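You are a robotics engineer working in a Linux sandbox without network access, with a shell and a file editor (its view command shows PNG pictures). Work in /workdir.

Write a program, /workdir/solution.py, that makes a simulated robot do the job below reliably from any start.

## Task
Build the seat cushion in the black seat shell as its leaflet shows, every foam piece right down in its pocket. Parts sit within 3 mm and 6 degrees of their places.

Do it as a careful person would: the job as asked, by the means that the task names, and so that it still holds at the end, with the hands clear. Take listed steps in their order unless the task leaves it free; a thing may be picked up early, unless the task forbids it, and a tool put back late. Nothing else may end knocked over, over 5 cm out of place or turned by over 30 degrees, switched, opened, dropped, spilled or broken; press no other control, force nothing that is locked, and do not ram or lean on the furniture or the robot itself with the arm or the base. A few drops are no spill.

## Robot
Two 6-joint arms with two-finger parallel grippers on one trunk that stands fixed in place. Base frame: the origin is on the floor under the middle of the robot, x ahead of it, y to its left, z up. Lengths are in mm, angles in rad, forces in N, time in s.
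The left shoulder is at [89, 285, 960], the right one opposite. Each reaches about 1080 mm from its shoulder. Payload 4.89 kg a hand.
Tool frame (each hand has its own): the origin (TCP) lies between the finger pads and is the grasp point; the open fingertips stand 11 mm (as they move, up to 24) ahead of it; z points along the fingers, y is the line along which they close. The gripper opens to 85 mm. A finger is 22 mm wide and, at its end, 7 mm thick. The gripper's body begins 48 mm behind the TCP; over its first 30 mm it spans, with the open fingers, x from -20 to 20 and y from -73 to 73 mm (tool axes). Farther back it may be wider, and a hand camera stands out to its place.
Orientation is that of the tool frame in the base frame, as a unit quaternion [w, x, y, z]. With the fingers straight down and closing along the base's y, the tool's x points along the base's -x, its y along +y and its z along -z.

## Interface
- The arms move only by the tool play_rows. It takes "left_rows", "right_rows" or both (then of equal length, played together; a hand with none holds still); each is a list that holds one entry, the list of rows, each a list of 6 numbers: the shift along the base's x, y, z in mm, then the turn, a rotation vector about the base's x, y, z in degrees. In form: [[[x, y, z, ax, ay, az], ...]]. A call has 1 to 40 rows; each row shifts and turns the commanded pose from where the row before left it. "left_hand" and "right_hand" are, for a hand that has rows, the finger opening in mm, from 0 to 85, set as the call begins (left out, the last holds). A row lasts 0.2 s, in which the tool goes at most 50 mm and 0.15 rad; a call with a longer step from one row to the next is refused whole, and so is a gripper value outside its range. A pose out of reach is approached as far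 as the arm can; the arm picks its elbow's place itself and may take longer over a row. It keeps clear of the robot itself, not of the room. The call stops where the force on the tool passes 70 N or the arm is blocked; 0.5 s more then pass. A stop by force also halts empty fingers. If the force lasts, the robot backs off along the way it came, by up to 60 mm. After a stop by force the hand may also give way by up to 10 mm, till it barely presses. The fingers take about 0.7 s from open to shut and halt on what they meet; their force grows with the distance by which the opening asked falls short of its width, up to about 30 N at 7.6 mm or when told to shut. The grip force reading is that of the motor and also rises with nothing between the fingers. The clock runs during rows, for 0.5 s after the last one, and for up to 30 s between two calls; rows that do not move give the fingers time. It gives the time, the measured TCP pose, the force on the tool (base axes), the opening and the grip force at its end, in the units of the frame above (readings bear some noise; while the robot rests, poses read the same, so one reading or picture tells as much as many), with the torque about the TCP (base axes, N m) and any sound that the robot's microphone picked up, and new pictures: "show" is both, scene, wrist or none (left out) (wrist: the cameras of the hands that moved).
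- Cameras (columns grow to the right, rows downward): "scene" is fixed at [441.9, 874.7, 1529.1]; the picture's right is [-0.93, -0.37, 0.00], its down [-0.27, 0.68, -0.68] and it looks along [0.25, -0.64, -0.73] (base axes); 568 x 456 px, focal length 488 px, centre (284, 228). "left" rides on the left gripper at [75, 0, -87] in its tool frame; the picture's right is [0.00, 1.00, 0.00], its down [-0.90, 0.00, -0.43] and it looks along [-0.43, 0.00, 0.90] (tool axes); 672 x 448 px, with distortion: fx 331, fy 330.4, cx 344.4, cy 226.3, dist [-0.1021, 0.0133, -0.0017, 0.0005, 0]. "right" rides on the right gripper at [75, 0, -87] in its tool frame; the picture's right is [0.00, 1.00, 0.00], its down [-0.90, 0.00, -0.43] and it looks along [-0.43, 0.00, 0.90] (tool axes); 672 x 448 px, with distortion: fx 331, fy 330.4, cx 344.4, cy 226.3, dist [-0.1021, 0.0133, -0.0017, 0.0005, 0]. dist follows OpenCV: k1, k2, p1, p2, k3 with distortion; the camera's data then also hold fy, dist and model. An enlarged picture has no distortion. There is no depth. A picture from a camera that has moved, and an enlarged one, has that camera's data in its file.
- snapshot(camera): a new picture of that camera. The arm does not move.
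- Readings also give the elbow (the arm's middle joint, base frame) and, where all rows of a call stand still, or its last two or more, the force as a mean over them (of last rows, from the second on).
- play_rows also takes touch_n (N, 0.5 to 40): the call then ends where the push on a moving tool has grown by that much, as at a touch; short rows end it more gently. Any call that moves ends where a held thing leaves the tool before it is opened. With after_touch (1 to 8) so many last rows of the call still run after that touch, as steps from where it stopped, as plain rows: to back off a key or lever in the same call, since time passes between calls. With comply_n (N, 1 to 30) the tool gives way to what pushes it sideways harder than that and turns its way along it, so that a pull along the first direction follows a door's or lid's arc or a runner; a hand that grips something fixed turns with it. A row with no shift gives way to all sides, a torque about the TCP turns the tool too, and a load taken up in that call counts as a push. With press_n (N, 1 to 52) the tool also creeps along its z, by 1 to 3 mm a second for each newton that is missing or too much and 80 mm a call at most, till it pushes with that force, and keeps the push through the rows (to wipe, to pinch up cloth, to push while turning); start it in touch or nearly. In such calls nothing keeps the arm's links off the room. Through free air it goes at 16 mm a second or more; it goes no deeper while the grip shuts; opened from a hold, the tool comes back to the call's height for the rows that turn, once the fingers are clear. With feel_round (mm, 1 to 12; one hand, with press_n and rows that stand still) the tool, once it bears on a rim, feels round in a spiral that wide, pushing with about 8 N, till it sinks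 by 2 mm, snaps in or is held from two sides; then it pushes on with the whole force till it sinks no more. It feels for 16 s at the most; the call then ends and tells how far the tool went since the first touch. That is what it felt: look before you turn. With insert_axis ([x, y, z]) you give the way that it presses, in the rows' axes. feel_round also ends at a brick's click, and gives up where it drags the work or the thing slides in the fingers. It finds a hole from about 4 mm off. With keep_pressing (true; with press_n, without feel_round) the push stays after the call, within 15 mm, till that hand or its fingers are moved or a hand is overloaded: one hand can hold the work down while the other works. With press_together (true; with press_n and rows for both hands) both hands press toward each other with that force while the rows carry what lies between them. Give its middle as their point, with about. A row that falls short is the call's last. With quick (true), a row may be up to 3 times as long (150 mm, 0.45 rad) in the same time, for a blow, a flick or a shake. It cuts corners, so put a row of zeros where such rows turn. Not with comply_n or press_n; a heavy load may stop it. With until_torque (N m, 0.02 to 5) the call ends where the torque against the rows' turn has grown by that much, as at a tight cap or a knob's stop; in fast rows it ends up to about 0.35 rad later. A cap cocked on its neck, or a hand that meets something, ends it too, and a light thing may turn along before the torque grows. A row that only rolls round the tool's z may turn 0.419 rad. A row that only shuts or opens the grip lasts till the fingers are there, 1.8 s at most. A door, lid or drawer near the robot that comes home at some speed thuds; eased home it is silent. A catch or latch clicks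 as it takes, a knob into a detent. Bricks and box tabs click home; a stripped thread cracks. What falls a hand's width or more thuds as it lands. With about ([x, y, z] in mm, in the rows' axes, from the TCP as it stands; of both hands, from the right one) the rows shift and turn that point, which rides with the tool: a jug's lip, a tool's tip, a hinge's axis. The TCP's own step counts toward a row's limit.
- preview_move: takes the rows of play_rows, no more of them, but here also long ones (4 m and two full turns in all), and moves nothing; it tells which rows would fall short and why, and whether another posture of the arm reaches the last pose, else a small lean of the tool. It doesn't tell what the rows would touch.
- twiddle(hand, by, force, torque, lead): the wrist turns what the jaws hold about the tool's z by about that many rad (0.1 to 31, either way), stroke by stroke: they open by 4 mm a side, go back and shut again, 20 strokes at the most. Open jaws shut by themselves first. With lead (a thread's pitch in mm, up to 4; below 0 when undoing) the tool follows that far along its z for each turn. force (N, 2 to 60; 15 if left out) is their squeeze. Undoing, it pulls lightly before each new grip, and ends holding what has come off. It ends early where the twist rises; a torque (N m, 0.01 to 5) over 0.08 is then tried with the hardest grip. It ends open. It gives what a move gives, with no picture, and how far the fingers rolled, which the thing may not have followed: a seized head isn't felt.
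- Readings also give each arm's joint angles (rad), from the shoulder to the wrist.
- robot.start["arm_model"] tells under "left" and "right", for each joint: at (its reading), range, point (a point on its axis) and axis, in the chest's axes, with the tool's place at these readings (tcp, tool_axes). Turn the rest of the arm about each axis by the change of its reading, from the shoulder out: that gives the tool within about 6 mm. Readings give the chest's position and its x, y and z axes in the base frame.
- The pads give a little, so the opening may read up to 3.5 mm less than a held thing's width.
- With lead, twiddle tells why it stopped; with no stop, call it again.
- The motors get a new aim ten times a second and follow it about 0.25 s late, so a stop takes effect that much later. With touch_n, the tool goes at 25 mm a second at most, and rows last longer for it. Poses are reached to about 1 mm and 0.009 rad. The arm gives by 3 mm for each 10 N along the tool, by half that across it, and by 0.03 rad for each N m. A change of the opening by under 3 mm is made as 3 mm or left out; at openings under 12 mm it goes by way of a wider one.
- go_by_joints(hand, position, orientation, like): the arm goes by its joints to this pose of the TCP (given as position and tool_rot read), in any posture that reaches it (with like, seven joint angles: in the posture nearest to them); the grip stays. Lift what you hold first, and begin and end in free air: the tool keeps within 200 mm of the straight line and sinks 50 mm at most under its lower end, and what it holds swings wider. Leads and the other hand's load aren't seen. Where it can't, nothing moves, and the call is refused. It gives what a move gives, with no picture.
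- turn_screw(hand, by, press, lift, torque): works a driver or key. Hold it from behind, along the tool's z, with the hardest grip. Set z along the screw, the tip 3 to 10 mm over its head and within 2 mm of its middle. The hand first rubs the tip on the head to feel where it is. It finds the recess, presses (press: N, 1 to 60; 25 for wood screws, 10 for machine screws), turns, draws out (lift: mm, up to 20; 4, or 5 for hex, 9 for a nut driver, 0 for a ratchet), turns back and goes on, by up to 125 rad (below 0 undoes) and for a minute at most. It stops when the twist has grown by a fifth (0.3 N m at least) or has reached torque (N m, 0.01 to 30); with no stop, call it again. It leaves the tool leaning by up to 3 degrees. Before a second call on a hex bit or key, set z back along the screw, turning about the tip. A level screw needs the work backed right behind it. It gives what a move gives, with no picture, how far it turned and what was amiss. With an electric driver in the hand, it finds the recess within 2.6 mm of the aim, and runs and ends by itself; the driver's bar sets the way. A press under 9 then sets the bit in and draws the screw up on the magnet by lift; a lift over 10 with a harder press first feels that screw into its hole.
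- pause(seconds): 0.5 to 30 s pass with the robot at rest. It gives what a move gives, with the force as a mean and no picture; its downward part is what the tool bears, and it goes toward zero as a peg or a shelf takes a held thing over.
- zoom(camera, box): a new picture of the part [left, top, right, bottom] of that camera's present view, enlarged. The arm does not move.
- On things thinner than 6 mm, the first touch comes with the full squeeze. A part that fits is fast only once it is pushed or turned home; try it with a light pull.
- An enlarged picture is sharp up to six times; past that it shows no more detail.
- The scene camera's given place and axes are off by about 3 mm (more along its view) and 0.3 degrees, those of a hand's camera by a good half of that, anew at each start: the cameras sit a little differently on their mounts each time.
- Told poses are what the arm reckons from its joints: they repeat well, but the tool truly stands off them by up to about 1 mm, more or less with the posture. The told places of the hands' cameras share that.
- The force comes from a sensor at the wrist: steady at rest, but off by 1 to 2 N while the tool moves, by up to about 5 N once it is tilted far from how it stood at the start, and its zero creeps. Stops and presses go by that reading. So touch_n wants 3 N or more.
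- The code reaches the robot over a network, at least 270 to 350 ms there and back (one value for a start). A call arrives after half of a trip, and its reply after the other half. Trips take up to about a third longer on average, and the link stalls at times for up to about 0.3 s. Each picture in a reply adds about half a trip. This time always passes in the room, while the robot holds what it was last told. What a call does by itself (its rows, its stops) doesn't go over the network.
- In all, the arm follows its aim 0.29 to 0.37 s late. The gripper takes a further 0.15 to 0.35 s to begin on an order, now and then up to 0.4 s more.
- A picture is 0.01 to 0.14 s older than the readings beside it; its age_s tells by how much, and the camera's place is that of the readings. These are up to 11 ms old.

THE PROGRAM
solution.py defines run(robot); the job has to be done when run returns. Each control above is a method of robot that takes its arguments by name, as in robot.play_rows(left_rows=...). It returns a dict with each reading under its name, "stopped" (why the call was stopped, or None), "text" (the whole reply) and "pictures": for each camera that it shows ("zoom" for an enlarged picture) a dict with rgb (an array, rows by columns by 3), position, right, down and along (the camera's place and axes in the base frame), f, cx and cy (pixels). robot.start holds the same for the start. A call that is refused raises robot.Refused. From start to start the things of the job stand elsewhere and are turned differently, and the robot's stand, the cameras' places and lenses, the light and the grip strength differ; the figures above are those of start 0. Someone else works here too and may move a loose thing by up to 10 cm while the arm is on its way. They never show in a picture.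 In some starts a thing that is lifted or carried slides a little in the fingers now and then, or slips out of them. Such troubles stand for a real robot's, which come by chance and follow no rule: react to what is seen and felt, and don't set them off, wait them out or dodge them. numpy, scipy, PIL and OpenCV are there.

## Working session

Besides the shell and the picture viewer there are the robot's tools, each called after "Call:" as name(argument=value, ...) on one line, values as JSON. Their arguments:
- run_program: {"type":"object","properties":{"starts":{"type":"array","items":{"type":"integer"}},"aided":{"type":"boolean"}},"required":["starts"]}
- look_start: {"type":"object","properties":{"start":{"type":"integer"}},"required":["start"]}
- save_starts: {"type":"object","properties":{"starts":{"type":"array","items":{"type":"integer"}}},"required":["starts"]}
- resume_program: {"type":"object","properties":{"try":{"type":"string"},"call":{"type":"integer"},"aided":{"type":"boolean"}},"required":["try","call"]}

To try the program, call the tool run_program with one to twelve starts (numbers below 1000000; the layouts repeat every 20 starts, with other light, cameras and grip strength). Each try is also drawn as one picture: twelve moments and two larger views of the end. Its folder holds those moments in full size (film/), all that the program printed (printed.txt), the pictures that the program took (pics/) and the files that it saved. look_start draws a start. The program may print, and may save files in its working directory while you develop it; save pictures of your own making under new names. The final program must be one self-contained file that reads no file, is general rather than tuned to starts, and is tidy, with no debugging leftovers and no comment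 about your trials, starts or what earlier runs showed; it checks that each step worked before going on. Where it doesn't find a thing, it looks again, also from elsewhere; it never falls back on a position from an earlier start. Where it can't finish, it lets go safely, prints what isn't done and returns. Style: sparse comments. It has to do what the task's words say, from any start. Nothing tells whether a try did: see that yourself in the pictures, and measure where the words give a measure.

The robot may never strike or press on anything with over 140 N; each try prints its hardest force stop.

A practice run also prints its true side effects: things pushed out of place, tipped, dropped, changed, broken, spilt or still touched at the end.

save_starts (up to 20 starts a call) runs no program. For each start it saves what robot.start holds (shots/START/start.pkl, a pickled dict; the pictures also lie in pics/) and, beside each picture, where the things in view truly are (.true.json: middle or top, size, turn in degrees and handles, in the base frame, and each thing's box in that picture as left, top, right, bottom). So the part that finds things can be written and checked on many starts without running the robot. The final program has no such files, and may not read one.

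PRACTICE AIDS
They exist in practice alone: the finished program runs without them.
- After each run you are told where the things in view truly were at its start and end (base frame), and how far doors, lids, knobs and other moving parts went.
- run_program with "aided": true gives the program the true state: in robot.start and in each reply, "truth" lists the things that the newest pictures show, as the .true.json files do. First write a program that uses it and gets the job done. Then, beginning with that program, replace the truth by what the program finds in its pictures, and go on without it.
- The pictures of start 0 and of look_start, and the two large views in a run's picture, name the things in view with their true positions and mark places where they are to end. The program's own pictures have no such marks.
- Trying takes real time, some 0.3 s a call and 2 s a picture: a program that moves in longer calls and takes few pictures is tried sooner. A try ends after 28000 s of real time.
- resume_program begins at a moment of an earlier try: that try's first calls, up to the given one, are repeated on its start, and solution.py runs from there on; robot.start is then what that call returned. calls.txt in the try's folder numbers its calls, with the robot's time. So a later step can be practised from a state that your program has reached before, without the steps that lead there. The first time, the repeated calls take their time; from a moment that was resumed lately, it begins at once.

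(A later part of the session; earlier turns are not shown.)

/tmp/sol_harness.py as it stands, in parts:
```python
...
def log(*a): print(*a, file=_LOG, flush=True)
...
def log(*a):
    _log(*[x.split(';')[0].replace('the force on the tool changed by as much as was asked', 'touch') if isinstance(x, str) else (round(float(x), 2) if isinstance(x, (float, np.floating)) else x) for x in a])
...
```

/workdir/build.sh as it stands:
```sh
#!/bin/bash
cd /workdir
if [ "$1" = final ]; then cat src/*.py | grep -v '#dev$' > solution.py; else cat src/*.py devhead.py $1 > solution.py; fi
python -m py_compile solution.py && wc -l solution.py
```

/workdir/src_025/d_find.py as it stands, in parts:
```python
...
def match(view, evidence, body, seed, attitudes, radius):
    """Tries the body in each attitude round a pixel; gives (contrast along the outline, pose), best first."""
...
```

```bash
cd /workdir; grep -E "rescue|drag|shut|set down|DROP|seat |TROUBLE|lying" runs/027_start341/log.txt | cut -c1-190 | head -70
```

```text
   lying grey [620.18 327.44 775.8 ] [628.48 291.96 773.07   0.42 144.28 107.18] lean 106.79 0.86 510 0.98
!rescue grey lean 106.79 None
!drag None
   lying grey [620.66 327.98 774.64] [ 628.52  291.95  772.77 -106.79    0.16   -0.45] lean 106.79 0.88 524 0.98
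!rescue green lean 0.0 ('left', array([644.47, 427.25, 780.19,  16.95,   0.  ]), 0, 36, np.float64(66.00000000000001))
  pic left 300.4 rescue [644.47 427.25 871.19  16.95   0.  ]
   shut 24.8 36.0
   set down 0.41 [629.23 461.12 780.19   0.     0.  ] False
!rescue grey lean 106.79 None
!drag ['left', array([628.65, 342.28, 796.04,   0.  ,   0.  ]), array([ 0., 40.,  0.])]
   dragged [ -0.65  39.62 -12.14  -0.23  -0.11] [ 0.1 -0.5  0.4]
   lying grey [620.16 328.44 775.5 ] [628.47 291.94 773.     0.6  144.62 106.96] lean 107.03 0.91 482 0.97
!rescue grey lean 107.03 None
!drag ['left', array([628.91, 342.22, 796.11, -60.  ,   0.  ]), array([20.  , 34.64,  0.  ])]
   dragged [19.69 35.48 -8.11  0.41  0.04] [-0.8 -0.4  0.6]
   lying grey [625.1  333.   774.34] [ 631.14  296.48  771.48 -105.97    0.5    -0.02] lean 105.97 0.91 505 0.97
!rescue grey lean 105.97 None
!drag ['left', array([631.65, 346.95, 795.31,  60.  ,   0.  ]), array([-20.  ,  34.64,   0.  ])]
   dragged [-18.95  33.85  -7.01  -0.25  -0.06] [-0.1 -0.3  0.7]
   lying grey [627.76 332.89 770.67] [ 631.23  296.23  771.58   -1.14 -143.79 -108.08] lean 106.14 0.88 446 0.98
!rescue grey lean 106.14 None
!drag ['left', array([632.11, 346.68, 795.29,   0.  ,   0.  ]), array([60.62, 35.  ,  0.  ])]
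   dragged [ 60.39  34.02 -10.09   0.23   0.34] [-0.6 -0.1  0.9]
   lying grey [640.86 333.28 769.73] [631.41 296.52 771.61   0.04 143.54 107.94] lean 106.11 0.86 430 0.99
!rescue grey lean 106.11 None
!drag ['left', array([631.41, 346.97, 795.34, -60.  ,   0.  ]), array([-60.62,  35.  ,   0.  ])]
   dragged [-61.41  33.63  -8.34  -0.16  -0.43] [ 0.  -0.5  0.1]
   lying grey [627.73 332.11 772.12] [ 629.4   295.99  771.91 -106.      0.69   -0.  ] lean 106.0 0.91 440 0.98
!rescue grey lean 106.0 None
!drag ['left', array([630.11, 346.46, 795.71,  60.  ,   0.  ]), array([ 0., 40.,  0.])]
   dragged [ 0.69 39.54 -8.51 -0.25  0.1 ] [0.4 0.1 0.7]
   lying grey [620.96 332.77 775.24] [ 629.36  296.15  771.66 -106.21    0.46   -0.18] lean 106.21 0.89 461 0.97
!rescue grey lean 106.21 None
!drag ['left', array([629.82, 346.59, 795.33,   0.  ,   0.  ]), array([20.  , 34.64,  0.  ])]
   dragged [ 19.38  35.31 -10.23   0.23   0.11] [0.  0.2 1. ]
   lying grey [626.85 332.41 774.13] [ 629.45  296.26  771.18 -105.71    0.35   -0.18] lean 105.71 0.9 447 0.97
!rescue grey lean 105.71 None
!drag ['left', array([629.79, 346.78, 795.19, -60.  ,   0.  ]), array([-20.  ,  34.64,   0.  ])]
   dragged [-19.59  34.42  -7.99  -0.1    0.06] [ 0.3 -0.3  0.6]
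   lying grey [625.94 332.86 770.7 ] [ 629.51  296.26  772.06 -106.52    0.73   -0.02] lean 106.52 0.9 485 0.98
!rescue grey lean 106.52 None
!drag ['left', array([630.27, 346.64, 795.51,  60.  ,   0.  ]), array([60.62, 35.  ,  0.  ])]
   dragged [61.63 33.96 -8.71  0.   -0.02] [-0.2  0.4  0.3]
   lying grey [640.73 332.14 772.1 ] [631.21 295.68 771.95   0.4  143.81 108.02] lean 106.18 0.86 432 0.98
!rescue grey lean 106.18 None
!drag ['left', array([631.5 , 346.12, 795.63,   0.  ,   0.  ]), array([-60.62,  35.  ,   0.  ])]
   dragged [-60.    34.38  -9.13  -0.11   0.  ] [ 0.4 -0.2  2.5]
   lying grey [612.45 337.88 774.53] [ 620.58  301.    771.22 -105.52    0.6     0.1 ] lean 105.52 0.9 478 0.98
!rescue grey lean 105.52 None
!drag ['left', array([621.2 , 351.55, 795.36, -60.  ,   0.  ]), array([-20.  ,  34.64,   0.  ])]
   dragged [-20.9   34.05  -6.56  -0.    -0.1 ] [0.  0.  1.2]
   lying grey [606.46 357.62 770.84] [ 615.59  320.61  752.46   -2.8  -129.24 -124.  ] lean 92.38 0.86 460 0.98
!rescue grey lean 90.99 None
!drag ['left', array([615.99, 358.51, 786.43,  60.  ,   0.  ]), array([70.,  0.,  0.])]
   dragged [69.91 -0.31  0.07  0.26  0.1 ] [-2.5  0.   6. ]
   lying grey [668.75 357.19 770.15] [ 679.25  320.57  751.62   -1.21 -128.84 -124.83] lean 91.81 0.86 479 0.99
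!rescue grey lean 90.99 ('left', array([709.33, 361.48, 757.73,  -0.13,   0.  ]), 2, 82, 85)
  pic left 758.7 rescue [709.33 361.48 871.19  -0.13   0.  ]
   shut 81.8 37.3
   set down -0.59 [583.16 399.68 758.19  30.     0.  ] True
   lying grey [547.21 376.83 767.08] [576.42 349.47 752.54 -90.56 -22.58  23.32] lean 92.46 0.9 483 0.98
!rescue grey lean 90.99 ('right', array([571.91, 393.84, 758.7 ,  29.08,  40.  ]), 1, 82, 85)
  pic right 818.7 rescue [571.91 393.84 871.19  29.08  40.  ]
   shut 81.8 37.5
   set down -0.45 [457.32 321.19 777.55 -30.   -50.  ] True
   lying grey [451.78 326.45 801.11] [431.44 294.05 795.35 -47.23  83.49  44.94] lean 92.58 0.87 567 0.96
!rescue grey lean 92.96 ('left', array([465.28, 350.04, 829.93,  58.85, -50.  ]), 0, 22, np.float64(52.00000000000007))
  pic left 899.9 rescue [465.28 350.04 919.93  58.85 -50.  ]
   shut 22.1 37.5
   set down 0.39 [707.02 381.12 818.51   0.    32.96] False
```

```bash
cd /workdir; cat harness.py h3.py; cat summ.py
```

```text
import zlib as _zlib
_insert, _init = Builder.insert, Builder.__init__
def _new_init(self, robot):
    _init(self, robot)
    self._rng = np.random.default_rng(_zlib.crc32(robot.start['pictures']['scene']['rgb'].tobytes())); self._done = set()
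def _faulty(self, place):
    rng, kind, hand = self._rng, self.load.kind, self.hand
    first = id(place) not in self._done; self._done.add(id(place))
    if not first or rng.random() > (P_CELL if kind.turns == 4 else P_TALL):
        return _insert(self, place)
    end = best_end(self.bench, hand.name, kind, self.load.grip, self.bench.shell @ place)[1]
    aim = aim_of(end @ inverse(self.load.grip))
    if rng.random() < P_ASKEW:
        a = rng.integers(4) * np.pi / 2; aim[:2] += 7 * np.array([np.cos(a), np.sin(a)])
        log('!FAULT askew', kind.colour)
        self.travel(aim, look=False); self.move(raised(aim, 25), step=15); self.move(raised(aim, -3), step=3, touch=5); self.let_go(RELEASE)
        return True
    k = rng.uniform(0.25 if kind.turns == 4 else 0.75, 1.0); mid = hand.aim + k * (aim - hand.aim); way = (aim - hand.aim) * [1, 1, 0, 0, 0]
    tilt = rng.choice([0, 1, 1] if kind.turns == 4 else [0]) * rng.uniform(20, 60) * rng.choice([-1, 0.66])
    mid[4] = tilt if reaches(hand.name, raised(mid, 120) + [0, 0, 0, 0, tilt]) and clearance(wrist_joints(hand.name, raised(mid, 120) + [0, 0, 0, 0, tilt]), self.bench.stand(), 80) > 70 else abs(tilt) * .66
    log('!FAULT drop', kind.colour, round(k, 2), round(mid[4]))
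    self.travel(mid, look=False)
    hand.go(hand.aim + way / np.linalg.norm(way) * rng.uniform(0, 30), width=70, step=18, still=3)
    hand.go(width=0, still=4)
    raise Dropped
Builder.insert, Builder.__init__ = _faulty, _new_init
def _build(self):
    self.find_work(); self.survey(NEAR_RING, lambda: not self.bench.missing())
    seq = list(itertools.chain(*STEPS))
    for _ in range(2):
        for k in SUBSET: self.fill(*seq[k])
        if self.check(): return
Builder.build = _build
P_CELL, P_TALL, P_ASKEW, SUBSET = 0.0, 1.0, 0.6, (0, 3, 4, 7, 12, 13, 14)
import sys,glob,re
for r in sorted(glob.glob(f'runs/{sys.argv[1]}*')):
    L=open(r+'/log.txt').read().split('\n'); t=0; ev=[]
    for l in L:
        if l.startswith('  pic'): t=round(float(l.split()[2]))
        if l.startswith(('DROP','SKIP','refind','!')): ev.append(f'{t}:'+re.sub(r'\s+',' ',l)[:60])
        if 'stopped' in l and 'touch' not in l and 'left the tool' not in l: ev.append(f'{t}:'+l.strip()[:70])
    c=lambda s:sum(l.startswith(s) for l in L)
    print(r[5:],'plans',c('plan'),'shut',c('   shut'),'depth',c('   depth'),'down',c('   set down'),'|','; '.join(ev))
```

```bash
cd /workdir; ./build.sh "harness.py h3.py"
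```

```text
1914 solution.py
```

Call:
run_program(starts=[353,354,355,356,357,359], aided=true)

```text
start 353: the program ran to its end; ended at 661 s after 194 calls; force stops 0; side effects: none; picture: runs/028_start353/film.png
truly, at the start (base frame, mm): black seat shell middle [535.0, 208.0, 748.0], turned 167.0 degrees; green foam cell middle [410.0, 449.0, 768.0], turned -128.0 degrees; blue foam cell middle [694.0, 556.0, 765.0], turned -143.0 degrees; green foam cell middle [408.0, -160.0, 768.0], turned -77.0 degrees; green foam cell middle [511.0, 553.0, 768.0], turned -131.0 degrees; green foam cell middle [526.0, -9.0, 768.0], turned -73.0 degrees; yellow foam cell middle [506.0, 452.0, 762.0], turned -96.0 degrees; blue foam cell middle [640.0, 417.0, 765.0], turned -20.0 degrees; green foam cell middle [802.0, -66.0, 768.0], turned -108.0 degrees; blue foam cell middle [398.0, 555.0, 765.0], turned 131.0 degrees; yellow foam cell middle [502.0, -154.0, 762.0], turned 132.0 degrees; yellow foam cell middle [606.0, 497.0, 762.0], turned -88.0 degrees; blue foam cell middle [599.0, 596.0, 765.0], turned -21.0 degrees; grey hip guide middle [425.0, -72.0, 781.0], turned -88.0 degrees; grey hip guide middle [609.0, -162.0, 781.0], turned -91.0 degrees; orange knee pommel middle [676.0, -91.0, 782.0], turned -80.0 degrees
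truly, at the end (base frame, mm): black seat shell middle [535.0, 208.0, 748.0], turned 167.0 degrees; green foam cell middle [410.0, 449.0, 768.0], turned -128.0 degrees; blue foam cell middle [694.0, 556.0, 765.0], turned -143.0 degrees; green foam cell middle [408.0, -160.0, 768.0], turned -77.0 degrees; green foam cell middle [446.0, 206.0, 774.0], turned -103.0 degrees; green foam cell middle [616.0, 167.0, 774.0], turned -103.0 degrees; yellow foam cell middle [506.0, 452.0, 762.0], turned -96.0 degrees; blue foam cell middle [602.0, 111.0, 771.0], turned -13.0 degrees; green foam cell middle [802.0, -66.0, 768.0], turned -108.0 degrees; blue foam cell middle [398.0, 555.0, 765.0], turned 131.0 degrees; yellow foam cell middle [502.0, -154.0, 762.0], turned 132.0 degrees; yellow foam cell middle [606.0, 497.0, 762.0], turned -88.0 degrees; blue foam cell middle [433.0, 150.0, 771.0], turned -13.0 degrees; grey hip guide middle [651.0, 124.0, 793.0], turned -12.0 degrees; grey hip guide middle [396.0, 188.0, 787.0], turned -13.0 degrees; orange knee pommel middle [555.0, 293.0, 788.0], turned 167.0 degrees
A hip guide has left the fingers; looking for it.
A knee pommel has left the fingers; looking for it.

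start 354: the program ran to its end; ended at 540 s after 179 calls; force stops 0; side effects: none; picture: runs/028_start354/film.png
truly, at the start (base frame, mm): black seat shell middle [629.0, 210.0, 748.0], turned -90.0 degrees; green foam cell middle [560.0, 471.0, 768.0], turned 94.0 degrees; blue foam cell middle [802.0, 344.0, 765.0], turned -20.0 degrees; green foam cell middle [505.0, 16.0, 768.0], turned 91.0 degrees; green foam cell middle [844.0, 591.0, 768.0], turned 87.0 degrees; green foam cell middle [490.0, -162.0, 768.0], turned -171.0 degrees; yellow foam cell middle [698.0, 416.0, 762.0], turned -36.0 degrees; blue foam cell middle [633.0, 599.0, 765.0], turned -75.0 degrees; green foam cell middle [732.0, -138.0, 768.0], turned 68.0 degrees; blue foam cell middle [500.0, 589.0, 765.0], turned -162.0 degrees; yellow foam cell middle [703.0, 0.0, 762.0], turned 54.0 degrees; yellow foam cell middle [796.0, 483.0, 762.0], turned 109.0 degrees; blue foam cell middle [714.0, 561.0, 765.0], turned -163.0 degrees; grey hip guide middle [824.0, 3.0, 781.0], turned -27.0 degrees; grey hip guide middle [615.0, -83.0, 781.0], turned -70.0 degrees; orange knee pommel middle [814.0, -126.0, 782.0], turned 40.0 degrees
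truly, at the end (base frame, mm): black seat shell middle [629.0, 210.0, 748.0], turned -90.0 degrees; green foam cell middle [650.0, 122.0, 774.0], turned 90.0 degrees; blue foam cell middle [708.0, 297.0, 771.0], turned 0.0 degrees; green foam cell middle [650.0, 297.0, 774.0], turned 90.0 degrees; green foam cell middle [844.0, 591.0, 768.0], turned 87.0 degrees; green foam cell middle [490.0, -162.0, 768.0], turned -171.0 degrees; yellow foam cell middle [698.0, 416.0, 762.0], turned -36.0 degrees; blue foam cell middle [633.0, 599.0, 765.0], turned -75.0 degrees; green foam cell middle [732.0, -138.0, 768.0], turned 68.0 degrees; blue foam cell middle [500.0, 589.0, 765.0], turned -162.0 degrees; yellow foam cell middle [703.0, 0.0, 762.0], turned 54.0 degrees; yellow foam cell middle [796.0, 483.0, 762.0], turned 109.0 degrees; blue foam cell middle [708.0, 123.0, 771.0], turned -180.0 degrees; grey hip guide middle [679.0, 78.0, 787.0], turned -90.0 degrees; grey hip guide middle [679.0, 341.0, 787.0], turned -90.0 degrees; orange knee pommel middle [542.0, 210.0, 788.0], turned -90.0 degrees
A green cell has left the fingers; looking for it.
A knee pommel has left the fingers; looking for it.

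start 355: the program ran to its end; ended at 907 s after 275 calls; force stops 0; side effects: none; picture: runs/028_start355/film.png
truly, at the start (base frame, mm): black seat shell middle [629.0, 160.0, 748.0], turned -90.0 degrees; green foam cell middle [608.0, 423.0, 768.0], turned 110.0 degrees; blue foam cell middle [567.0, 543.0, 765.0], turned 115.0 degrees; green foam cell middle [463.0, -199.0, 768.0], turned 10.0 degrees; green foam cell middle [508.0, 378.0, 768.0], turned -22.0 degrees; green foam cell middle [591.0, -102.0, 768.0], turned -96.0 degrees; yellow foam cell middle [710.0, 525.0, 762.0], turned 150.0 degrees; blue foam cell middle [815.0, 288.0, 765.0], turned 172.0 degrees; green foam cell middle [685.0, -61.0, 768.0], turned -169.0 degrees; blue foam cell middle [488.0, 531.0, 765.0], turned -96.0 degrees; yellow foam cell middle [811.0, 2.0, 762.0], turned 17.0 degrees; yellow foam cell middle [472.0, 174.0, 762.0], turned -173.0 degrees; blue foam cell middle [730.0, 417.0, 765.0], turned -65.0 degrees; grey hip guide middle [804.0, -146.0, 781.0], turned -26.0 degrees; grey hip guide middle [623.0, -209.0, 781.0], turned 90.0 degrees; orange knee pommel middle [810.0, 109.0, 782.0], turned -90.0 degrees
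truly, at the end (base frame, mm): black seat shell middle [629.0, 160.0, 748.0], turned -90.0 degrees; green foam cell middle [573.0, 410.0, 768.0], turned 180.0 degrees; green foam cell middle [463.0, -199.0, 768.0], turned 10.0 degrees; green foam cell middle [650.0, 73.0, 774.0], turned 0.0 degrees; green foam cell middle [591.0, -102.0, 768.0], turned -96.0 degrees; yellow foam cell middle [710.0, 525.0, 762.0], turned 150.0 degrees; blue foam cell middle [708.0, 247.0, 771.0], turned -180.0 degrees; green foam cell middle [650.0, 247.0, 774.0], turned 180.0 degrees; blue foam cell middle [488.0, 531.0, 765.0], turned -96.0 degrees; yellow foam cell middle [811.0, 2.0, 762.0], turned 17.0 degrees; yellow foam cell middle [472.0, 174.0, 762.0], turned -173.0 degrees; blue foam cell middle [708.0, 73.0, 771.0], turned -90.0 degrees; grey hip guide middle [679.0, 29.0, 787.0], turned -90.0 degrees; grey hip guide middle [678.0, 291.0, 787.0], turned -90.0 degrees; orange knee pommel middle [542.0, 160.0, 788.0], turned 90.0 degrees; white spares box right side middle [512.0, -588.0, 741.0], turned to 0.0 degrees (shut 90.0, open 0.0)
truly, parts that move: white spares box right side turns from 90 (shut) to 0 (open) degrees: 0 at the start, 0 to 0 on the way, 0 at the end
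A hip guide has left the fingers; looking for it.

start 356: the program ran to its end; ended at 717 s after 216 calls; force stops 0; side effects: none; picture: runs/028_start356/film.png
truly, at the start (base frame, mm): black seat shell middle [438.0, 136.0, 748.0], turned -97.0 degrees; green foam cell middle [446.0, 372.0, 768.0], turned -85.0 degrees; blue foam cell middle [688.0, 472.0, 765.0], turned -162.0 degrees; green foam cell middle [395.0, -129.0, 768.0], turned -37.0 degrees; green foam cell middle [524.0, 387.0, 768.0], turned -169.0 degrees; green foam cell middle [366.0, -226.0, 768.0], turned 106.0 degrees; yellow foam cell middle [644.0, 173.0, 762.0], turned 117.0 degrees; blue foam cell middle [358.0, 491.0, 765.0], turned 132.0 degrees; green foam cell middle [622.0, 69.0, 768.0], turned 105.0 degrees; blue foam cell middle [461.0, 494.0, 765.0], turned -170.0 degrees; yellow foam cell middle [483.0, -230.0, 762.0], turned -136.0 degrees; yellow foam cell middle [649.0, 335.0, 762.0], turned 166.0 degrees; blue foam cell middle [566.0, 495.0, 765.0], turned 174.0 degrees; grey hip guide middle [548.0, -121.0, 781.0], turned 33.0 degrees; grey hip guide middle [631.0, -47.0, 781.0], turned -8.0 degrees; orange knee pommel middle [643.0, -269.0, 782.0], turned 0.0 degrees
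truly, at the end (base frame, mm): black seat shell middle [438.0, 136.0, 748.0], turned -97.0 degrees; green foam cell middle [449.0, 47.0, 774.0], turned -97.0 degrees; blue foam cell middle [688.0, 472.0, 765.0], turned -162.0 degrees; green foam cell middle [470.0, 220.0, 774.0], turned -7.0 degrees; green foam cell middle [524.0, 387.0, 768.0], turned -169.0 degrees; green foam cell middle [366.0, -226.0, 768.0], turned 106.0 degrees; yellow foam cell middle [644.0, 173.0, 762.0], turned 117.0 degrees; blue foam cell middle [506.0, 40.0, 771.0], turned 83.0 degrees; green foam cell middle [622.0, 69.0, 768.0], turned 105.0 degrees; blue foam cell middle [527.0, 213.0, 771.0], turned 173.0 degrees; yellow foam cell middle [483.0, -230.0, 762.0], turned -136.0 degrees; yellow foam cell middle [649.0, 335.0, 762.0], turned 166.0 degrees; blue foam cell middle [566.0, 495.0, 765.0], turned 174.0 degrees; grey hip guide middle [504.0, 260.0, 787.0], turned 83.0 degrees; grey hip guide middle [473.0, -1.0, 787.0], turned -97.0 degrees; orange knee pommel middle [351.0, 147.0, 788.0], turned -96.0 degrees
A hip guide has left the fingers; looking for it.

start 357: the program ran to its end; ended at 744 s after 218 calls; force stops 0; side effects: none; picture: runs/028_start357/film.png
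truly, at the start (base frame, mm): black seat shell middle [629.0, 260.0, 748.0], turned -90.0 degrees; green foam cell middle [465.0, 405.0, 768.0], turned -170.0 degrees; blue foam cell middle [653.0, 519.0, 765.0], turned 91.0 degrees; green foam cell middle [695.0, 48.0, 768.0], turned -71.0 degrees; green foam cell middle [530.0, 625.0, 768.0], turned 18.0 degrees; green foam cell middle [813.0, 287.0, 768.0], turned -160.0 degrees; yellow foam cell middle [786.0, 461.0, 762.0], turned -158.0 degrees; blue foam cell middle [689.0, 635.0, 765.0], turned -24.0 degrees; green foam cell middle [685.0, -42.0, 768.0], turned 94.0 degrees; blue foam cell middle [550.0, 527.0, 765.0], turned -162.0 degrees; yellow foam cell middle [606.0, 59.0, 762.0], turned -115.0 degrees; yellow foam cell middle [823.0, 376.0, 762.0], turned -15.0 degrees; blue foam cell middle [815.0, 589.0, 765.0], turned 22.0 degrees; grey hip guide middle [601.0, -83.0, 781.0], turned -32.0 degrees; grey hip guide middle [805.0, -129.0, 781.0], turned 96.0 degrees; orange knee pommel middle [494.0, -30.0, 782.0], turned -49.0 degrees
truly, at the end (base frame, mm): black seat shell middle [629.0, 260.0, 748.0], turned -90.0 degrees; green foam cell middle [650.0, 173.0, 774.0], turned -180.0 degrees; blue foam cell middle [708.0, 347.0, 771.0], turned 91.0 degrees; green foam cell middle [650.0, 347.0, 774.0], turned -90.0 degrees; green foam cell middle [530.0, 625.0, 768.0], turned 18.0 degrees; green foam cell middle [813.0, 287.0, 768.0], turned -160.0 degrees; yellow foam cell middle [786.0, 461.0, 762.0], turned -158.0 degrees; blue foam cell middle [689.0, 635.0, 765.0], turned -24.0 degrees; green foam cell middle [686.0, -44.0, 768.0], turned 96.0 degrees; blue foam cell middle [708.0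, 173.0, 771.0], turned -180.0 degrees; yellow foam cell middle [606.0, 59.0, 762.0], turned -115.0 degrees; yellow foam cell middle [823.0, 376.0, 762.0], turned -15.0 degrees; blue foam cell middle [815.0, 589.0, 765.0], turned 22.0 degrees; grey hip guide middle [679.0, 391.0, 787.0], turned -90.0 degrees; grey hip guide middle [679.0, 129.0, 787.0], turned 90.0 degrees; orange knee pommel middle [542.0, 260.0, 788.0], turned -90.0 degrees
A hip guide has left the fingers; looking for it.
A hip guide has left the fingers; looking for it.

start 359: the program ran to its end; ended at 499 s after 163 calls; force stops 0; side effects: none; picture: runs/028_start359/film.png
truly, at the start (base frame, mm): black seat shell middle [536.0, 236.0, 748.0], turned -1.0 degrees; green foam cell middle [406.0, 459.0, 768.0], turned -92.0 degrees; blue foam cell middle [445.0, 641.0, 765.0], turned 110.0 degrees; green foam cell middle [587.0, 70.0, 768.0], turned -110.0 degrees; green foam cell middle [506.0, 399.0, 768.0], turned 173.0 degrees; green foam cell middle [556.0, -9.0, 768.0], turned -82.0 degrees; yellow foam cell middle [460.0, 550.0, 762.0], turned -41.0 degrees; blue foam cell middle [579.0, 559.0, 765.0], turned -92.0 degrees; green foam cell middle [713.0, -103.0, 768.0], turned 95.0 degrees; blue foam cell middle [658.0, 460.0, 765.0], turned 171.0 degrees; yellow foam cell middle [619.0, -99.0, 762.0], turned 108.0 degrees; yellow foam cell middle [618.0, 639.0, 762.0], turned 21.0 degrees; blue foam cell middle [735.0, 571.0, 765.0], turned 73.0 degrees; grey hip guide middle [377.0, -72.0, 781.0], turned -13.0 degrees; grey hip guide middle [725.0, -19.0, 781.0], turned -67.0 degrees; orange knee pommel middle [448.0, -75.0, 782.0], turned 77.0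 degrees
truly, at the end (base frame, mm): black seat shell middle [536.0, 236.0, 748.0], turned -1.0 degrees; green foam cell middle [624.0, 255.0, 774.0], turned -92.0 degrees; blue foam cell middle [445.0, 641.0, 765.0], turned 110.0 degrees; green foam cell middle [587.0, 70.0, 768.0], turned -110.0 degrees; green foam cell middle [450.0, 259.0, 774.0], turned 179.0 degrees; green foam cell middle [556.0, -9.0, 768.0], turned -82.0 degrees; yellow foam cell middle [460.0, 550.0, 762.0], turned -41.0 degrees; blue foam cell middle [452.0, 318.0, 771.0], turned -91.0 degrees; green foam cell middle [713.0, -103.0, 768.0], turned 95.0 degrees; blue foam cell middle [625.0, 313.0, 771.0], turned 179.0 degrees; yellow foam cell middle [619.0, -99.0, 762.0], turned 108.0 degrees; yellow foam cell middle [618.0, 639.0, 762.0], turned 21.0 degrees; blue foam cell middle [735.0, 571.0, 765.0], turned 73.0 degrees; grey hip guide middle [668.0, 283.0, 787.0], turned -1.0 degrees; grey hip guide middle [405.0, 289.0, 787.0], turned -1.0 degrees; orange knee pommel middle [535.0, 149.0, 788.0], turned -1.0 degrees
truly, parts that move: white spares box right side turns from 90 (shut) to 0 (open) degrees: 0 at the start, 0 to 0 on the way, 0 at the end; white spares box front wall turns from 90 (shut) to 0 (open) degrees: -0 at the start, -0 to -0 on the way, -0 at the end; white spares box right front ear turns from 90 (shut) to 0 (open) degrees: -0 at the start, -0 to -0 on the way, -0 at the end
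```

```bash
cd /workdir; for r in runs/028*; do echo $r; grep -E "FAULT|!rescue|!drag|shut|set down|DROP|TROUBLE" $r/log.txt | grep -v "  pic" | awk '/FAULT/{f=1} f' | sed -E 's/array|np.float64//g; s/ +/ /g' | cut -c1-110; done
```

```text
runs/028_start353
!FAULT askew grey
 shut 22.0 23.6
!FAULT drop grey 0.76 0
DROPPED hip guide [434.74 128.54 923.8 58.03 0. ]
!rescue grey lean 90.99 ('left', ([540.67, 39.31, 758.7 , 50.94, 40. ]), 1, 82, 85)
 shut 82.0 23.3
 set down -1.25 [400.97 33.9 777.55 0. -50. ] True
!rescue grey lean 92.96 ('left', ([395.86, 3.3 , 829.93, -89.83, -50. ]), 0, 22, (52.00000000000007))
 shut 22.0 24.0
 set down -0.91 [541.79 -12. 818.51 0. 32.96] False
 shut 22.0 23.6
 shut 32.0 23.9
!FAULT drop orange 0.89 0
DROPPED knee pommel [567.81 253.34 922.33 -0.45 0. ]
!rescue orange lean 90.15 ('left', ([597.71, 229.8 , 784.16, -18.43, 10. ]), 1, 46, (76.12821398310706))
 shut 46.4 23.0
 set down 4.18 [681.06 369.7 768.22 -30. 8.15] True
!rescue orange lean 92.01 ('left', ([693.46, 364.83, 767.58, 150.41, 30. ]), 0, 46, (76.00000000000009))
 shut 46.0 24.0
 set down 0.84 [593.6 388. 790.66 0. -56.51] False
 shut 32.0 23.8
runs/028_start354
!FAULT askew grey
 shut 22.0 41.9
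!FAULT askew grey
!rescue grey lean 6.76 ('left', ([687.97, 77.71, 822.43, 1.1 , 0. ]), 0, 22, (52.02397070125905))
 shut 22.0 42.2
 set down -0.4 [564.35 -32. 813.2 0. 6.76] False
 shut 22.0 41.9
 shut 32.0 41.8
!FAULT drop orange 1.0 0
DROPPED knee pommel [533.47 220.32 921.81 89.78 0. ]
!rescue orange lean 91.97 ('left', ([599.77, 204.48, 784.26, 133.28, 30. ]), 0, 46, (76.41395146886916))
 shut 46.0 41.7
 set down 1.23 [559.6 458. 790.77 0. -56.47] False
 shut 32.0 41.9
runs/028_start355
!FAULT drop grey 0.97 0
DROPPED hip guide [677.83 303.09 923.56 0.35 -0. ]
!rescue grey lean 72.77 None
!drag None
!rescue green lean 0.0 ('left', ([695.8 , 397.67, 779.99, -78.41, 0. ]), 0, 36, (66.0000000000001))
 shut 26.4 20.3
 set down 1.01 [570. 410. 779.99 0. 0. ] False
!rescue grey lean 72.87 None
!drag ['left', ([694.23, 345.35, 793.54, 0. , 0. ]), ([ 0., 70., 0.])]
!rescue grey lean 90.99 ('left', ([695.7 , 389.63, 757.53, 3.08, 0. ]), 2, 82, 85)
!rescue grey lean 90.99 ('left', ([725.36, 393.69, 757.53, 3.4 , 0. ]), 2, 82, 85)
!rescue grey lean 90.99 ('left', ([665.67, 392.11, 757.53, 4.21, 0. ]), 2, 82, 85)
 shut 82.3 19.5
 set down -0.09 [461.97 341.45 757.99 -30. 0. ] True
!rescue grey lean 90.99 ('left', ([473.72, 335.88, 758.5 , 150.14, 40. ]), 1, 82, 85)
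 shut 82.0 20.0
 set down -0.65 [698.09 400.06 777.35 -30. -50. ] True
!rescue grey lean 92.96 ('left', ([706.72, 429.7 , 829.73, 59.43, -50. ]), 0, 22, (52.000000000000114))
 shut 22.1 20.1
 set down -0.71 [777.79 280. 818.31 0. 32.96] False
 shut 22.1 19.5
 shut 22.1 19.8
!FAULT askew grey
!rescue grey lean 6.55 ('right', ([723.72, 29.04, 821.78, 0.3 , 0. ]), 0, 22, (52.116240636507634))
 shut 22.1 19.7
 set down -0.78 [753.22 -90. 807.38 0. -6.54] False
 shut 22.1 19.2
 shut 31.9 19.6
!FAULT askew orange
!rescue orange lean 16.67 ('left', ([541.04, 164.95, 816.44, -86.61, 10. ]), 0, 32, (62.01899584063359))
 shut 31.9 19.8
 set down -0.53 [492.79 -20. 806.33 0. -6.67] False
 shut 31.9 20.0
runs/028_start356
!FAULT askew grey
!rescue grey lean 6.01 ('left', ([538.07, 259.01, 821.94, -6.15, 0. ]), 0, 22, (52.21493534589161))
 shut 21.9 37.9
 set down -0.4 [420.97 396. 808.2 0. -5.99] False
 shut 21.9 37.4
 shut 21.9 37.6
!FAULT drop grey 0.98 0
DROPPED hip guide [470.34 2.83 924.25 -5.34 -0. ]
!rescue grey lean 90.99 ('left', ([556.55, -83.63, 759. , -11.52, 40. ]), 1, 82, 85)
 shut 82.5 37.4
 set down -0.05 [ 404.97 -108.1 777.85 0. -50. ] True
!rescue grey lean 92.96 ('left', ([ 395.59, -138.4 , 830.23, -89.35, -50. ]), 0, 22, (52.000000000000064))
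 shut 21.9 37.6
 set down -2.61 [ 565.79 -114. 818.81 0. 32.96] False
 shut 21.9 37.2
 shut 32.0 37.6
!FAULT askew orange
!rescue orange lean 0.22 ('right', ([357.24, 151.55, 823.48, -6.6 , 0. ]), 0, 46, (76.03216477977146))
 shut 46.1 37.1
 set down 0.51 [388.09 396. 806.99 0. -0.21] False
 shut 32.0 38.4
runs/028_start357
!FAULT drop grey 0.86 0
DROPPED hip guide [670.18 322.8 922.91 8.27 0. ]
!rescue grey lean 90.32 ('left', ([726.46, 249.05, 773.26, 2.61, 0. ]), 2, 82, 85)
 shut 82.0 31.4
 set down -0.28 [649.88 507.9 758.18 0. 1.12] True
!rescue grey lean 90.99 ('left', ([595.63, 505.47, 757.71, 0.16, -60. ]), 1, 82, 85)
 shut 82.0 31.2
 set down 4.6 [493.16 435.66 770. -60. 30. ] True
!rescue grey lean 92.96 ('left', ([496.99, 427.65, 836.31, 29.05, 30. ]), 0, 22, (52.000000000000085))
 shut 24.0 31.7
 set down -11.03 [662.48 542. 791.73 0. -52.96] False
 set down -11.43 [562.48 502. 791.73 0. -52.96] False
 set down -12.23 [536.79 433.24 791.73 30. -52.96] False
 set down -12.33 [542.48 92. 791.73 0. -52.96] False
 set down -12.66 [810.35 57.24 806.36 60. -42.96] False
 set down -3.33 [626.79 -56.76 791.73 30. -52.96] False
 shut 22.0 31.9
 shut 22.0 31.9
!FAULT drop grey 0.97 0
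DROPPED hip guide [676.57 138.4 923.54 0.1 0. ]
!rescue grey lean 26.69 ('left', ([713.51, 147.96, 829.38, 1.89, 0. ]), 0, 22, (62.10479644191496))
 shut 30.4 31.4
!rescue grey lean 5.93 ('left', ([714.53, 126.93, 820.61, 0.94, 0. ]), 0, 22, (52.11734482408259))
 shut 22.0 31.8
 set down -0.43 [822.94 22. 807.33 0. -5.93] False
 shut 22.0 31.6
 shut 32.0 32.0
!FAULT askew orange
runs/028_start359
!FAULT askew grey
!rescue grey lean 16.85 ('left', ([423.49, 289.28, 824.49, 88.3 , 0. ]), 0, 22, (57.69271641297924))
 shut 27.2 26.1
 shut 22.1 25.7
!FAULT askew grey
 shut 32.0 25.7
!FAULT askew orange
!rescue orange lean 15.49 ('left', ([538.55, 149.66, 817.14, -3.27, -10. ]), 0, 32, (62.13013999240537))
 shut 32.0 26.3
 set down 0.12 [427.7 58. 806.78 0. 5.49] False
 shut 32.0 25.8
```

```bash
cd /workdir; grep -n -A8 "FAULT askew grey" runs/028_start353/log.txt | cut -c1-170; tail -22 runs/028_start353/log.txt | cut -c1-170; echo; grep -n -A32 "lean 92.96" runs/028_start357/log.txt | cut -c1-170; cat src/c_view.py | sed -n 120,290p
```

```text
85:!FAULT askew grey
86-   stopped: stopped in row 9 (left hand): touch [653.3  123.4  831.2   77.25  -0.41] 22.0 [0.  0.1 1.7]
87-  pic left 244.4 advance [653.3  123.4  921.2   77.25  -0.41]
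88-   shell [ 1.96 -2.19 -0.25 -0.04  0.02  0.04] 0.9 593 [0.11 0.09 0.2 ]
89-   seat grey [ 8.73  0.1   3.21 -0.15 -5.48  1.08] 0.91 104 False
90-  pic left 249.7 observe [653.03 129.82 928.19 -50.     0.  ]
91-   shell [-2.42  3.28  0.14 -0.12  0.09 -0.01] 0.81 312 [0.13 0.15 0.4 ]
92-   seat grey [ 9.78  0.78  4.26  0.08 -5.86  1.36] 0.69 76 False
93-  pic left 255.3 observe [653.03 129.82 928.19  50.     0.  ]
   shell [ 0.22 -0.11  0.49 -0.09  0.09 -0.06] 0.87 607 [0.1  0.08 0.21]
   seat blue [-2.14  0.69 -1.4   0.34  1.87 -0.21] 0.94 48 True
   seat blue [-0.2   0.91 -2.44  0.34  0.26 -0.26] 1.0 74 True
   seat green [-2.86  0.74 -0.89  0.34  2.71 -0.04] 0.97 63 True
   seat green [-0.7   0.15 -1.25  0.15  0.45 -0.08] 1.0 74 True
   seat grey [ 9.73  2.13  3.72  0.88 -5.64  0.15] 0.79 30 False
   seat grey [-0.06 -5.56  0.12 -4.36 -0.06  0.74] 0.81 43 False
   seat orange [-0.58 -0.81 -0.48 -0.35  0.33  0.02] 1.0 76 True
  pic left 643.1 observe [517.22 208.49 940.19  60.     0.  ]
   shell [ 1.65 -1.38  0.23 -0.35  0.01 -0.  ] 0.86 655 [0.09 0.07 0.19]
   seat grey [ 9.95  2.18  4.98  0.96 -6.18  1.15] 0.82 76 False
   seat grey [-0.21 -0.91 -0.24 -0.63  0.08 -0.18] 0.86 56 True
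  pic left 649.1 observe [517.22 208.49 940.19 -60.     0.  ]
   shell [-1.42  3.44  0.28 -0.04  0.14  0.02] 0.83 605 [0.09 0.1  0.21]
   seat grey [ 9.36 -0.21  4.91 -0.23 -6.09  0.83] 0.74 34 False
!doubtful 1
  pic left 652.5 observe [652.86 128.7  928.19 -50.     0.  ]
   shell [-0.55 -0.08  0.18 -0.14  0.09 -0.05] 0.79 302 [0.13 0.16 0.4 ]
   seat grey [10.03  0.99  4.24  0.18 -6.19  1.16] 0.73 80 False
  pic left 658.1 observe [652.86 128.7  928.19  50.     0.  ]
   shell [ 1.59 -3.47 -0.47 -0.14  0.03  0.01] 0.9 622 [0.11 0.11 0.22]
   seat grey [ 5.09  0.35 -0.11 -0.24 -2.81  0.98] 0.82 94 True

123:!rescue grey lean 92.96 ('left', array([496.99, 427.65, 836.31,  29.05,  30.  ]), 0, 22, np.float64(52.000000000000085))
124-  pic left 380.5 rescue [496.99 427.65 926.31  29.05  30.  ]
125-   hover [0.27 2.11 1.47] 0.93 142
126-   shut 24.0 31.7
127-  pic left 397.1 observe [662.48 542.   950.88   0.   -52.96]
128-   set down -11.03 [662.48 542.   791.73   0.   -52.96] False
129-  pic left 413.0 observe [562.48 502.   899.05   0.   -52.96]
130-   set down -11.43 [562.48 502.   791.73   0.   -52.96] False
131-  pic left 424.8 observe [536.79 433.24 899.05  30.   -52.96]
132-   set down -12.23 [536.79 433.24 791.73  30.   -52.96] False
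133-  pic left 439.5 observe [542.48  92.   899.05   0.   -52.96]
134-   set down -12.33 [542.48  92.   791.73   0.   -52.96] False
135-  pic left 453.3 observe [810.35  57.24 913.92  60.   -42.96]
136-   set down -12.66 [810.35  57.24 806.36  60.   -42.96] False
137-  pic left 466.6 observe [626.79 -56.76 913.92  30.   -52.96]
138-   stopped: stopped in row 33 (left hand): touch [627.2  -58.6  788.4   30.06 -52.82] 24.0 [-2.   0.8 -3.3]
139-   set down -3.33 [626.79 -56.76 791.73  30.   -52.96] False
140-!examine grey [590.   -78.   776.49]
141-  pic left 484.9 observe [600.    42.   939.59   0.     0.  ]
142-  pic left 487.8 observe [650.   -78.   939.59   0.     0.  ]
143-  pic left 490.6 observe [ 596.45 -141.03  939.59    0.      0.  ]
144-  pic left 493.8 observe [530.   -78.   939.59   0.     0.  ]
145-   shell [ 0.77 -1.11 -1.13  0.04  0.02  0.1 ] 0.91 215 [0.62 0.44 0.57]
146-   lying grey [585.51 -82.96 787.93] [ 591.71  -78.49  737.68   -0.14    0.01 -150.21] lean 0.1 0.8 325 0.94
147-plan hip guide ('left', array([591.71, -78.49, 814.59,  29.79,   0.  ]), True, np.float64(0.81))
148-  pic left 498.6 observe [591.71 -78.49 904.59  29.79   0.  ]
149-  pic left 505.0 pick [592.15 -75.76 814.59  29.89   0.  ]
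150-   low [-0.45  0.26 -1.92  0.    0.   -0.14] 0.81 145
151-   shut 22.0 31.9
152-  pic left 517.9 insert [680.09 388.17 922.55   0.19   0.  ]
153-   load [-0.86 -1.36 -0.33  0.18  0.45  0.05] 0.85 104 w 22.0
154-   shell [-0.08  1.97  0.3   0.1  -0.04 -0.2 ] 0.97 474 [0.13 0.07 0.22]
155-  pic left 524.1 insert [682.77 389.69 839.05  -0.06   0.45]
    at = np.arange(step / 2, ends[-1], step)
    if step >= 10:
        at = np.sort(np.concatenate([at, ends[:-1]]))
    k = np.clip(np.searchsorted(ends, at, "right") - 1, 0, len(sides) - 1)
    along = sides[k] / lengths[k, None]
    return closed[k] + along * (at - ends[k])[:, None], along


def outline(view, boxes, T, step):
    """Points of the body's outline in its own frame, their pixels and the outward normals there."""
    rims = [box_outline(view, box, T) for box in boxes]
    flats = [view.flat(apply(T, rim)) for rim in rims]
    points, along = [], []
    for i, rim in enumerate(rims):
        p, a = subdivide(rim, step)
        xy = view.flat(apply(T, p))
        keep = np.ones(len(p), bool)
        for other in flats[:i] + flats[i + 1:]:
            side = np.roll(other, -1, 0) - other
            side /= np.linalg.norm(side, axis=1, keepdims=True) + 1e-12
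            rel = xy[:, None] - other
            keep &= (side[:, 0] * rel[..., 1] - side[:, 1] * rel[..., 0]).min(1) < -0.15 / view.focal[0]
        points.append(p[keep])
        along.append(a[keep])
    return with_normals(view, T, np.vstack(points), np.vstack(along))


def with_normals(view, T, points, along):
    pixels = view.project(apply(T, points))
    tangent = view.project(apply(T, points + 0.5 * along)) - pixels
    tangent /= np.linalg.norm(tangent, axis=1, keepdims=True) + 1e-9
    return points, pixels, np.stack([tangent[:, 1], -tangent[:, 0]], 1)


def peak(score, offsets):
    """Where each row is highest, to a fraction of a step, and how high."""
    rows = np.arange(len(score))
    k = score[:, 1:-1].argmax(1) + 1
    a, b, c = score[rows, k - 1], score[rows, k], score[rows, k + 1]
    fraction = np.clip(0.5 * (c - a) / np.maximum(2 * b - a - c, 1e-6), -0.5, 0.5)
    return offsets[k] + fraction * (offsets[1] - offsets[0]), k


def outline_edges(view, body, T, reach, allowed):
    """For outline points: (point, found pixel, normal, weight), searched within reach mm."""
    scale = view.scale(T[:3, 3])
    points, pixels, normals = outline(view, body.boxes, T, float(np.clip(3.5 / scale, body.step, 9.0)))
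    seen = view.visible(pixels, allowed)
    points, pixels, normals = points[seen], pixels[seen], normals[seen]
    if not len(points):
        return points, pixels, normals, np.zeros(0)
    span = max(reach * scale, 2.0)
    offsets = np.arange(-np.ceil(span) - 4, np.ceil(span) + 4.1, 0.5)
    probes = pixels[:, None] + offsets[:, None] * normals[:, None]
    rgb, inside = view.sample(view.rgb, probes), view.sample(view.mask(body.colour), probes)
    outside = view.sample(view.mask("wood"), probes) if body in (SHELL, LEAFLET) else 1 - inside
    inner = (inside[:, 1:-15] + inside[:, 4:-12]) / 2
    outer = (outside[:, 15:-1] + outside[:, 12:-4]) / 2
    if body.colour.endswith("grey"):
        light = view.sample(view.light, probes)
        outer = np.maximum(outer, np.clip((light[:, 3:-13] / (light[:, 13:-3] + 0.01) - 1.15) / 0.3, 0, 1))
    slope = np.linalg.norm(rgb[:, 9:-7] - rgb[:, 7:-9], axis=2)
    offsets, step = offsets[8:-8], inner * outer
    gate = np.minimum(1, 2 * cv2.dilate(step, np.ones((1, 3))))
    at, k = peak(slope * gate * np.exp(-0.3 * (offsets / span) ** 2), offsets)
    found = pixels + at[:, None] * normals
    rows = np.arange(len(k))
    weight = (step[rows, k] > 0.3) * np.clip(slope[rows, k] / 5 - 0.3, 0, 1) * view.visible(found, allowed)
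    return points, found, normals, weight


def rib_lines(view, T, reach, allowed):
    """The same for the middles of the shell's ribs, which are lighter than their flanks."""
    seen = np.all([view.visible(view.project(apply(T, RIB_POINTS + d * np.cross(RIB_ALONG, UP))), allowed)
                   for d in (-4, 0, 4)], axis=0)
    points, along = RIB_POINTS[seen], RIB_ALONG[seen]
    if len(points) < 4:
        return points[:0], np.zeros((0, 2)), np.zeros((0, 2)), np.zeros(0)
    across = np.cross(along, UP)
    offsets = np.arange(-np.ceil(reach) - 3, np.ceil(reach) + 3.1, 0.25)
    strip = points[:, None] + offsets[:, None] * across[:, None]
    level = np.log(view.rgb.mean(2) + 8)
    profile = np.mean([view.sample(level, view.project(apply(T, strip + d * along[:, None])))
                       for d in np.linspace(-2.5, 2.5, 7)], axis=0)
    rise = profile[:, 7:-17] - profile[:, 1:-23]
    fall = profile[:, 17:-7] - profile[:, 23:-1]
    score = np.sqrt(np.maximum(rise, 0) * np.maximum(fall, 0))
    at, k = peak(score, offsets[12:-12])
    middles = points + at[:, None] * across
    dark = np.ones(len(points), bool)
    for d in (-3, 0, 3):
        pixels = view.project(apply(T, middles + d * across))
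        dark &= (view.sample(view.mask("black"), pixels) > 0.5) & view.visible(pixels, allowed)
    normals = with_normals(view, T, points, along)[2]
    weight = dark * np.clip(score[np.arange(len(k)), k] / 0.08 - 0.3, 0, 1) * 0.6
    return points, view.project(apply(T, middles)), normals, weight


@dataclass
class Fit:
    T: np.ndarray
    share: float        # of the outline in view that lies on edges
    count: int
    spread: np.ndarray  # standard errors along and about the body's axes


def rider_edges(view, riders, T, reach, allowed):
    """Edges of the parts that stand in the shell, in the shell's frame, and the pixels that they leave open."""
    groups = []
    for kind, place in sorted(riders, key=lambda r: np.hypot(*(apply(T, r[1][:3, 3]) - view.eye)[:2])):
        if reach <= 3:
            points, found, normals, weight = outline_edges(view, sunk(kind), T @ place, reach, allowed)
            groups.append((view, apply(place, points), found, normals, 0.25 * weight))
        allowed = allowed & (1 - view.paint([(sunk(kind).boxes, T @ place)], 1))
    return groups, allowed


def fit(views, body, guess, sigma, reaches=(8, 5, 3, 2, 1.5), hidden=(), squash=1.0, home=None, riders=()):
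    """Moves the body from the guess till its outline lies on the pictures' edges.

    sigma says how far it may stray from home (the guess, if not given) along and about its axes.
    """
    sigma = np.array(sigma, float) * np.repeat([1, np.pi / 180], 3)
    free = np.flatnonzero(sigma)
    home = guess if home is None else home
    pivot = np.array([0, 0, body.grip])
    S = np.diag([1, squash, 1, 1])

    def place(x):
        D = np.eye(4)
        D[:3, :3] = cv2.Rodrigues(x[3:])[0]
        D[:3, 3] = x[:3] + pivot - D[:3, :3] @ pivot
        return home @ D

    start = inverse(home) @ guess
    x = np.concatenate([apply(start, pivot) - pivot, Rotation.from_matrix(start[:3, :3]).as_rotvec()])
    allowed = [v.open & (1 - v.paint(hidden, 2)) if len(hidden) else v.open for v in views]
    spread = np.full(6, np.inf)
    for reach in reaches:
        T = place(x) @ S
        groups = []
        for view, free_pixels in zip(views, allowed):
            more, free_pixels = rider_edges(view, riders, T, reach, free_pixels)
            groups += more + [(view, *outline_edges(view, body, T, reach, free_pixels))]
            if body is SHELL and reach <= 3 and view.scale(T[:3, 3]) > 0.9:
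                groups.append((view, *rib_lines(view, T, reach, free_pixels)))
        weight = np.concatenate([g[4] for g in groups])
        if weight.sum() < 6:
            return Fit(place(x), 0.0, 0, spread)
        pixel = np.concatenate([np.full(len(g[4]), g[0].scale(T[:3, 3])) for g in groups])

        def errors(x):
            T = place(x) @ S
            return np.concatenate([((v.project(apply(T, p)) - q) * n).sum(1) for v, p, q, n, _ in groups])

        e = errors(x)
        nudges = np.diag(np.repeat([0.05, 0.001], 3))[free]
        J = np.stack([(errors(x + d) - e) / d.sum() for d in nudges], 1)
        soft = np.maximum(0.7, 0.3 * reach * pixel)
        move = np.zeros(len(free))
        for _ in range(4):
            w = weight / (1 + ((e + J @ move) / soft) ** 2) ** 2 / EDGE_NOISE ** 2
            H = J.T @ (J * w[:, None]) + np.diag(sigma[free] ** -2)
            move = -np.linalg.solve(H, J.T @ (w * e) + x[free] / sigma[free] ** 2)
        x[free] += move
        spread = np.zeros(6)
        spread[free] = np.sqrt(np.diag(np.linalg.inv(H)))
    good = (weight > 0.1) & (np.abs(e + J @ move) < np.maximum(1.0, (1.2 if body is SHELL else 0.6) * pixel))
    return Fit(place(x), float(good.mean()), int(good.sum()), spread * np.repeat([1, 180 / np.pi], 3))
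```

```bash
cd /workdir; sed -n 93,97p runs/028_start353/log.txt | cut -c1-150; python - <<'EOF'
import glob,re,collections,numpy as np
np.set_printoptions(precision=2,suppress=True,linewidth=200)
D=collections.defaultdict(list)
for f in sorted(glob.glob('/workdir/runs/01[68]*/log.txt')+glob.glob('/workdir/runs/021*/log.txt')):
    ctx=None
    for l in open(f):
        if l.startswith('  pic'): ctx=l.split()[3]
        if l.startswith('   seat'):
            m=re.match(r'\s+seat (\w+) \[(.*?)\] ([\d.]+) (\d+) (\w+)',l)
            D[m[1],ctx].append([*map(float,m[2].split()),float(m[3]),int(m[4]),m[5]=='True'])
for k in sorted(D):
    A=np.array(D[k]); G=A[A[:,8]>0]
    print(k,len(A),'false',int((A[:,8]==0).sum()))
    print('   90%',np.percentile(np.abs(G[:,:6]),90,axis=0),' max',np.abs(G[:,:6]).max(0),'min share',G[:,6].min())
    if k[1]=='advance' or k[0] in('grey',): print(A[A[:,8]==0][:8])
EOF
```

```text
  pic left 255.3 observe [653.03 129.82 928.19  50.     0.  ]
   shell [ 1.41 -3.37 -0.51 -0.17  0.05  0.01] 0.91 544 [0.11 0.11 0.23]
   seat grey [ 5.33  0.28 -0.04 -0.25 -3.08  0.91] 0.84 95 True
plan hip guide ('left', array([ 610.57, -160.61,  815.19,   -1.71,    0.  ]), True, np.float64(2.25))
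  pic left 259.7 observe [ 610.57 -160.61  905.19   -1.71    0.  ]
('blue', 'advance') 144 false 0
   90% [0.42 0.8  0.72 1.03 0.59 0.36]  max [0.83 1.17 1.05 1.18 1.08 0.59] min share 0.79
[]
('blue', 'observe') 155 false 15
   90% [1.16 3.14 1.96 3.66 0.9  0.58]  max [1.85 3.51 3.16 3.76 2.03 0.92] min share 0.73
('green', 'advance') 180 false 0
   90% [0.53 1.24 0.75 1.09 0.72 0.36]  max [1.17 1.64 1.03 1.52 1.27 0.62] min share 0.85
[]
('green', 'observe') 177 false 2
   90% [1.38 1.54 2.43 1.11 0.95 0.41]  max [2.05 2.14 3.07 1.71 1.77 0.96] min share 0.84
('grey', 'advance') 71 false 0
   90% [0.55 0.55 1.53 0.31 0.61 0.32]  max [1.32 0.71 1.91 0.43 1.22 0.46] min share 0.84
[]
('grey', 'observe') 81 false 11
   90% [1.47 1.9  1.51 1.54 0.97 0.46]  max [1.83 2.89 1.82 2.   1.39 0.8 ] min share 0.7
[[ 0.67 -5.5  -0.47 -4.22 -0.47  0.82  0.77 68.    0.  ]
 [ 0.66 -0.28 -0.58  0.06 -0.    0.1   0.53 39.    0.  ]
 [ 1.71 -1.47 -1.7  -0.8  -0.46  0.17  0.68 80.    0.  ]
 [ 0.29 -0.04 -0.73 -0.29 -0.21  0.1   0.43 26.    0.  ]
 [ 0.31  0.41 -0.5   0.17 -0.45  0.17  0.48 36.    0.  ]
 [-0.17 -0.84 -1.1  -0.57  0.35 -0.03  0.53 35.    0.  ]
 [ 0.65  1.25 -1.01  0.64 -0.37  0.81  0.36 24.    0.  ]
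 [ 0.21 -6.41 -0.92 -4.31 -0.56  0.46  0.75 64.    0.  ]]
('orange', 'advance') 35 false 0
   90% [1.04 0.51 1.27 0.24 0.6  0.44]  max [1.47 0.72 1.52 0.36 0.82 0.63] min share 0.82
[]
('orange', 'observe') 35 false 0
   90% [0.45 0.63 1.71 0.26 0.3  0.48]  max [0.76 1.64 1.89 0.6  0.42 0.64] min share 0.89
('yellow', 'advance') 108 false 0
   90% [0.59 1.34 0.81 2.   0.89 0.41]  max [1.48 1.51 1.72 2.43 1.87 0.69] min share 0.96
[]
('yellow', 'observe') 105 false 0
   90% [0.76 1.42 1.23 1.39 0.88 0.52]  max [2.14 1.88 1.71 1.62 1.95 0.83] min share 0.78
```

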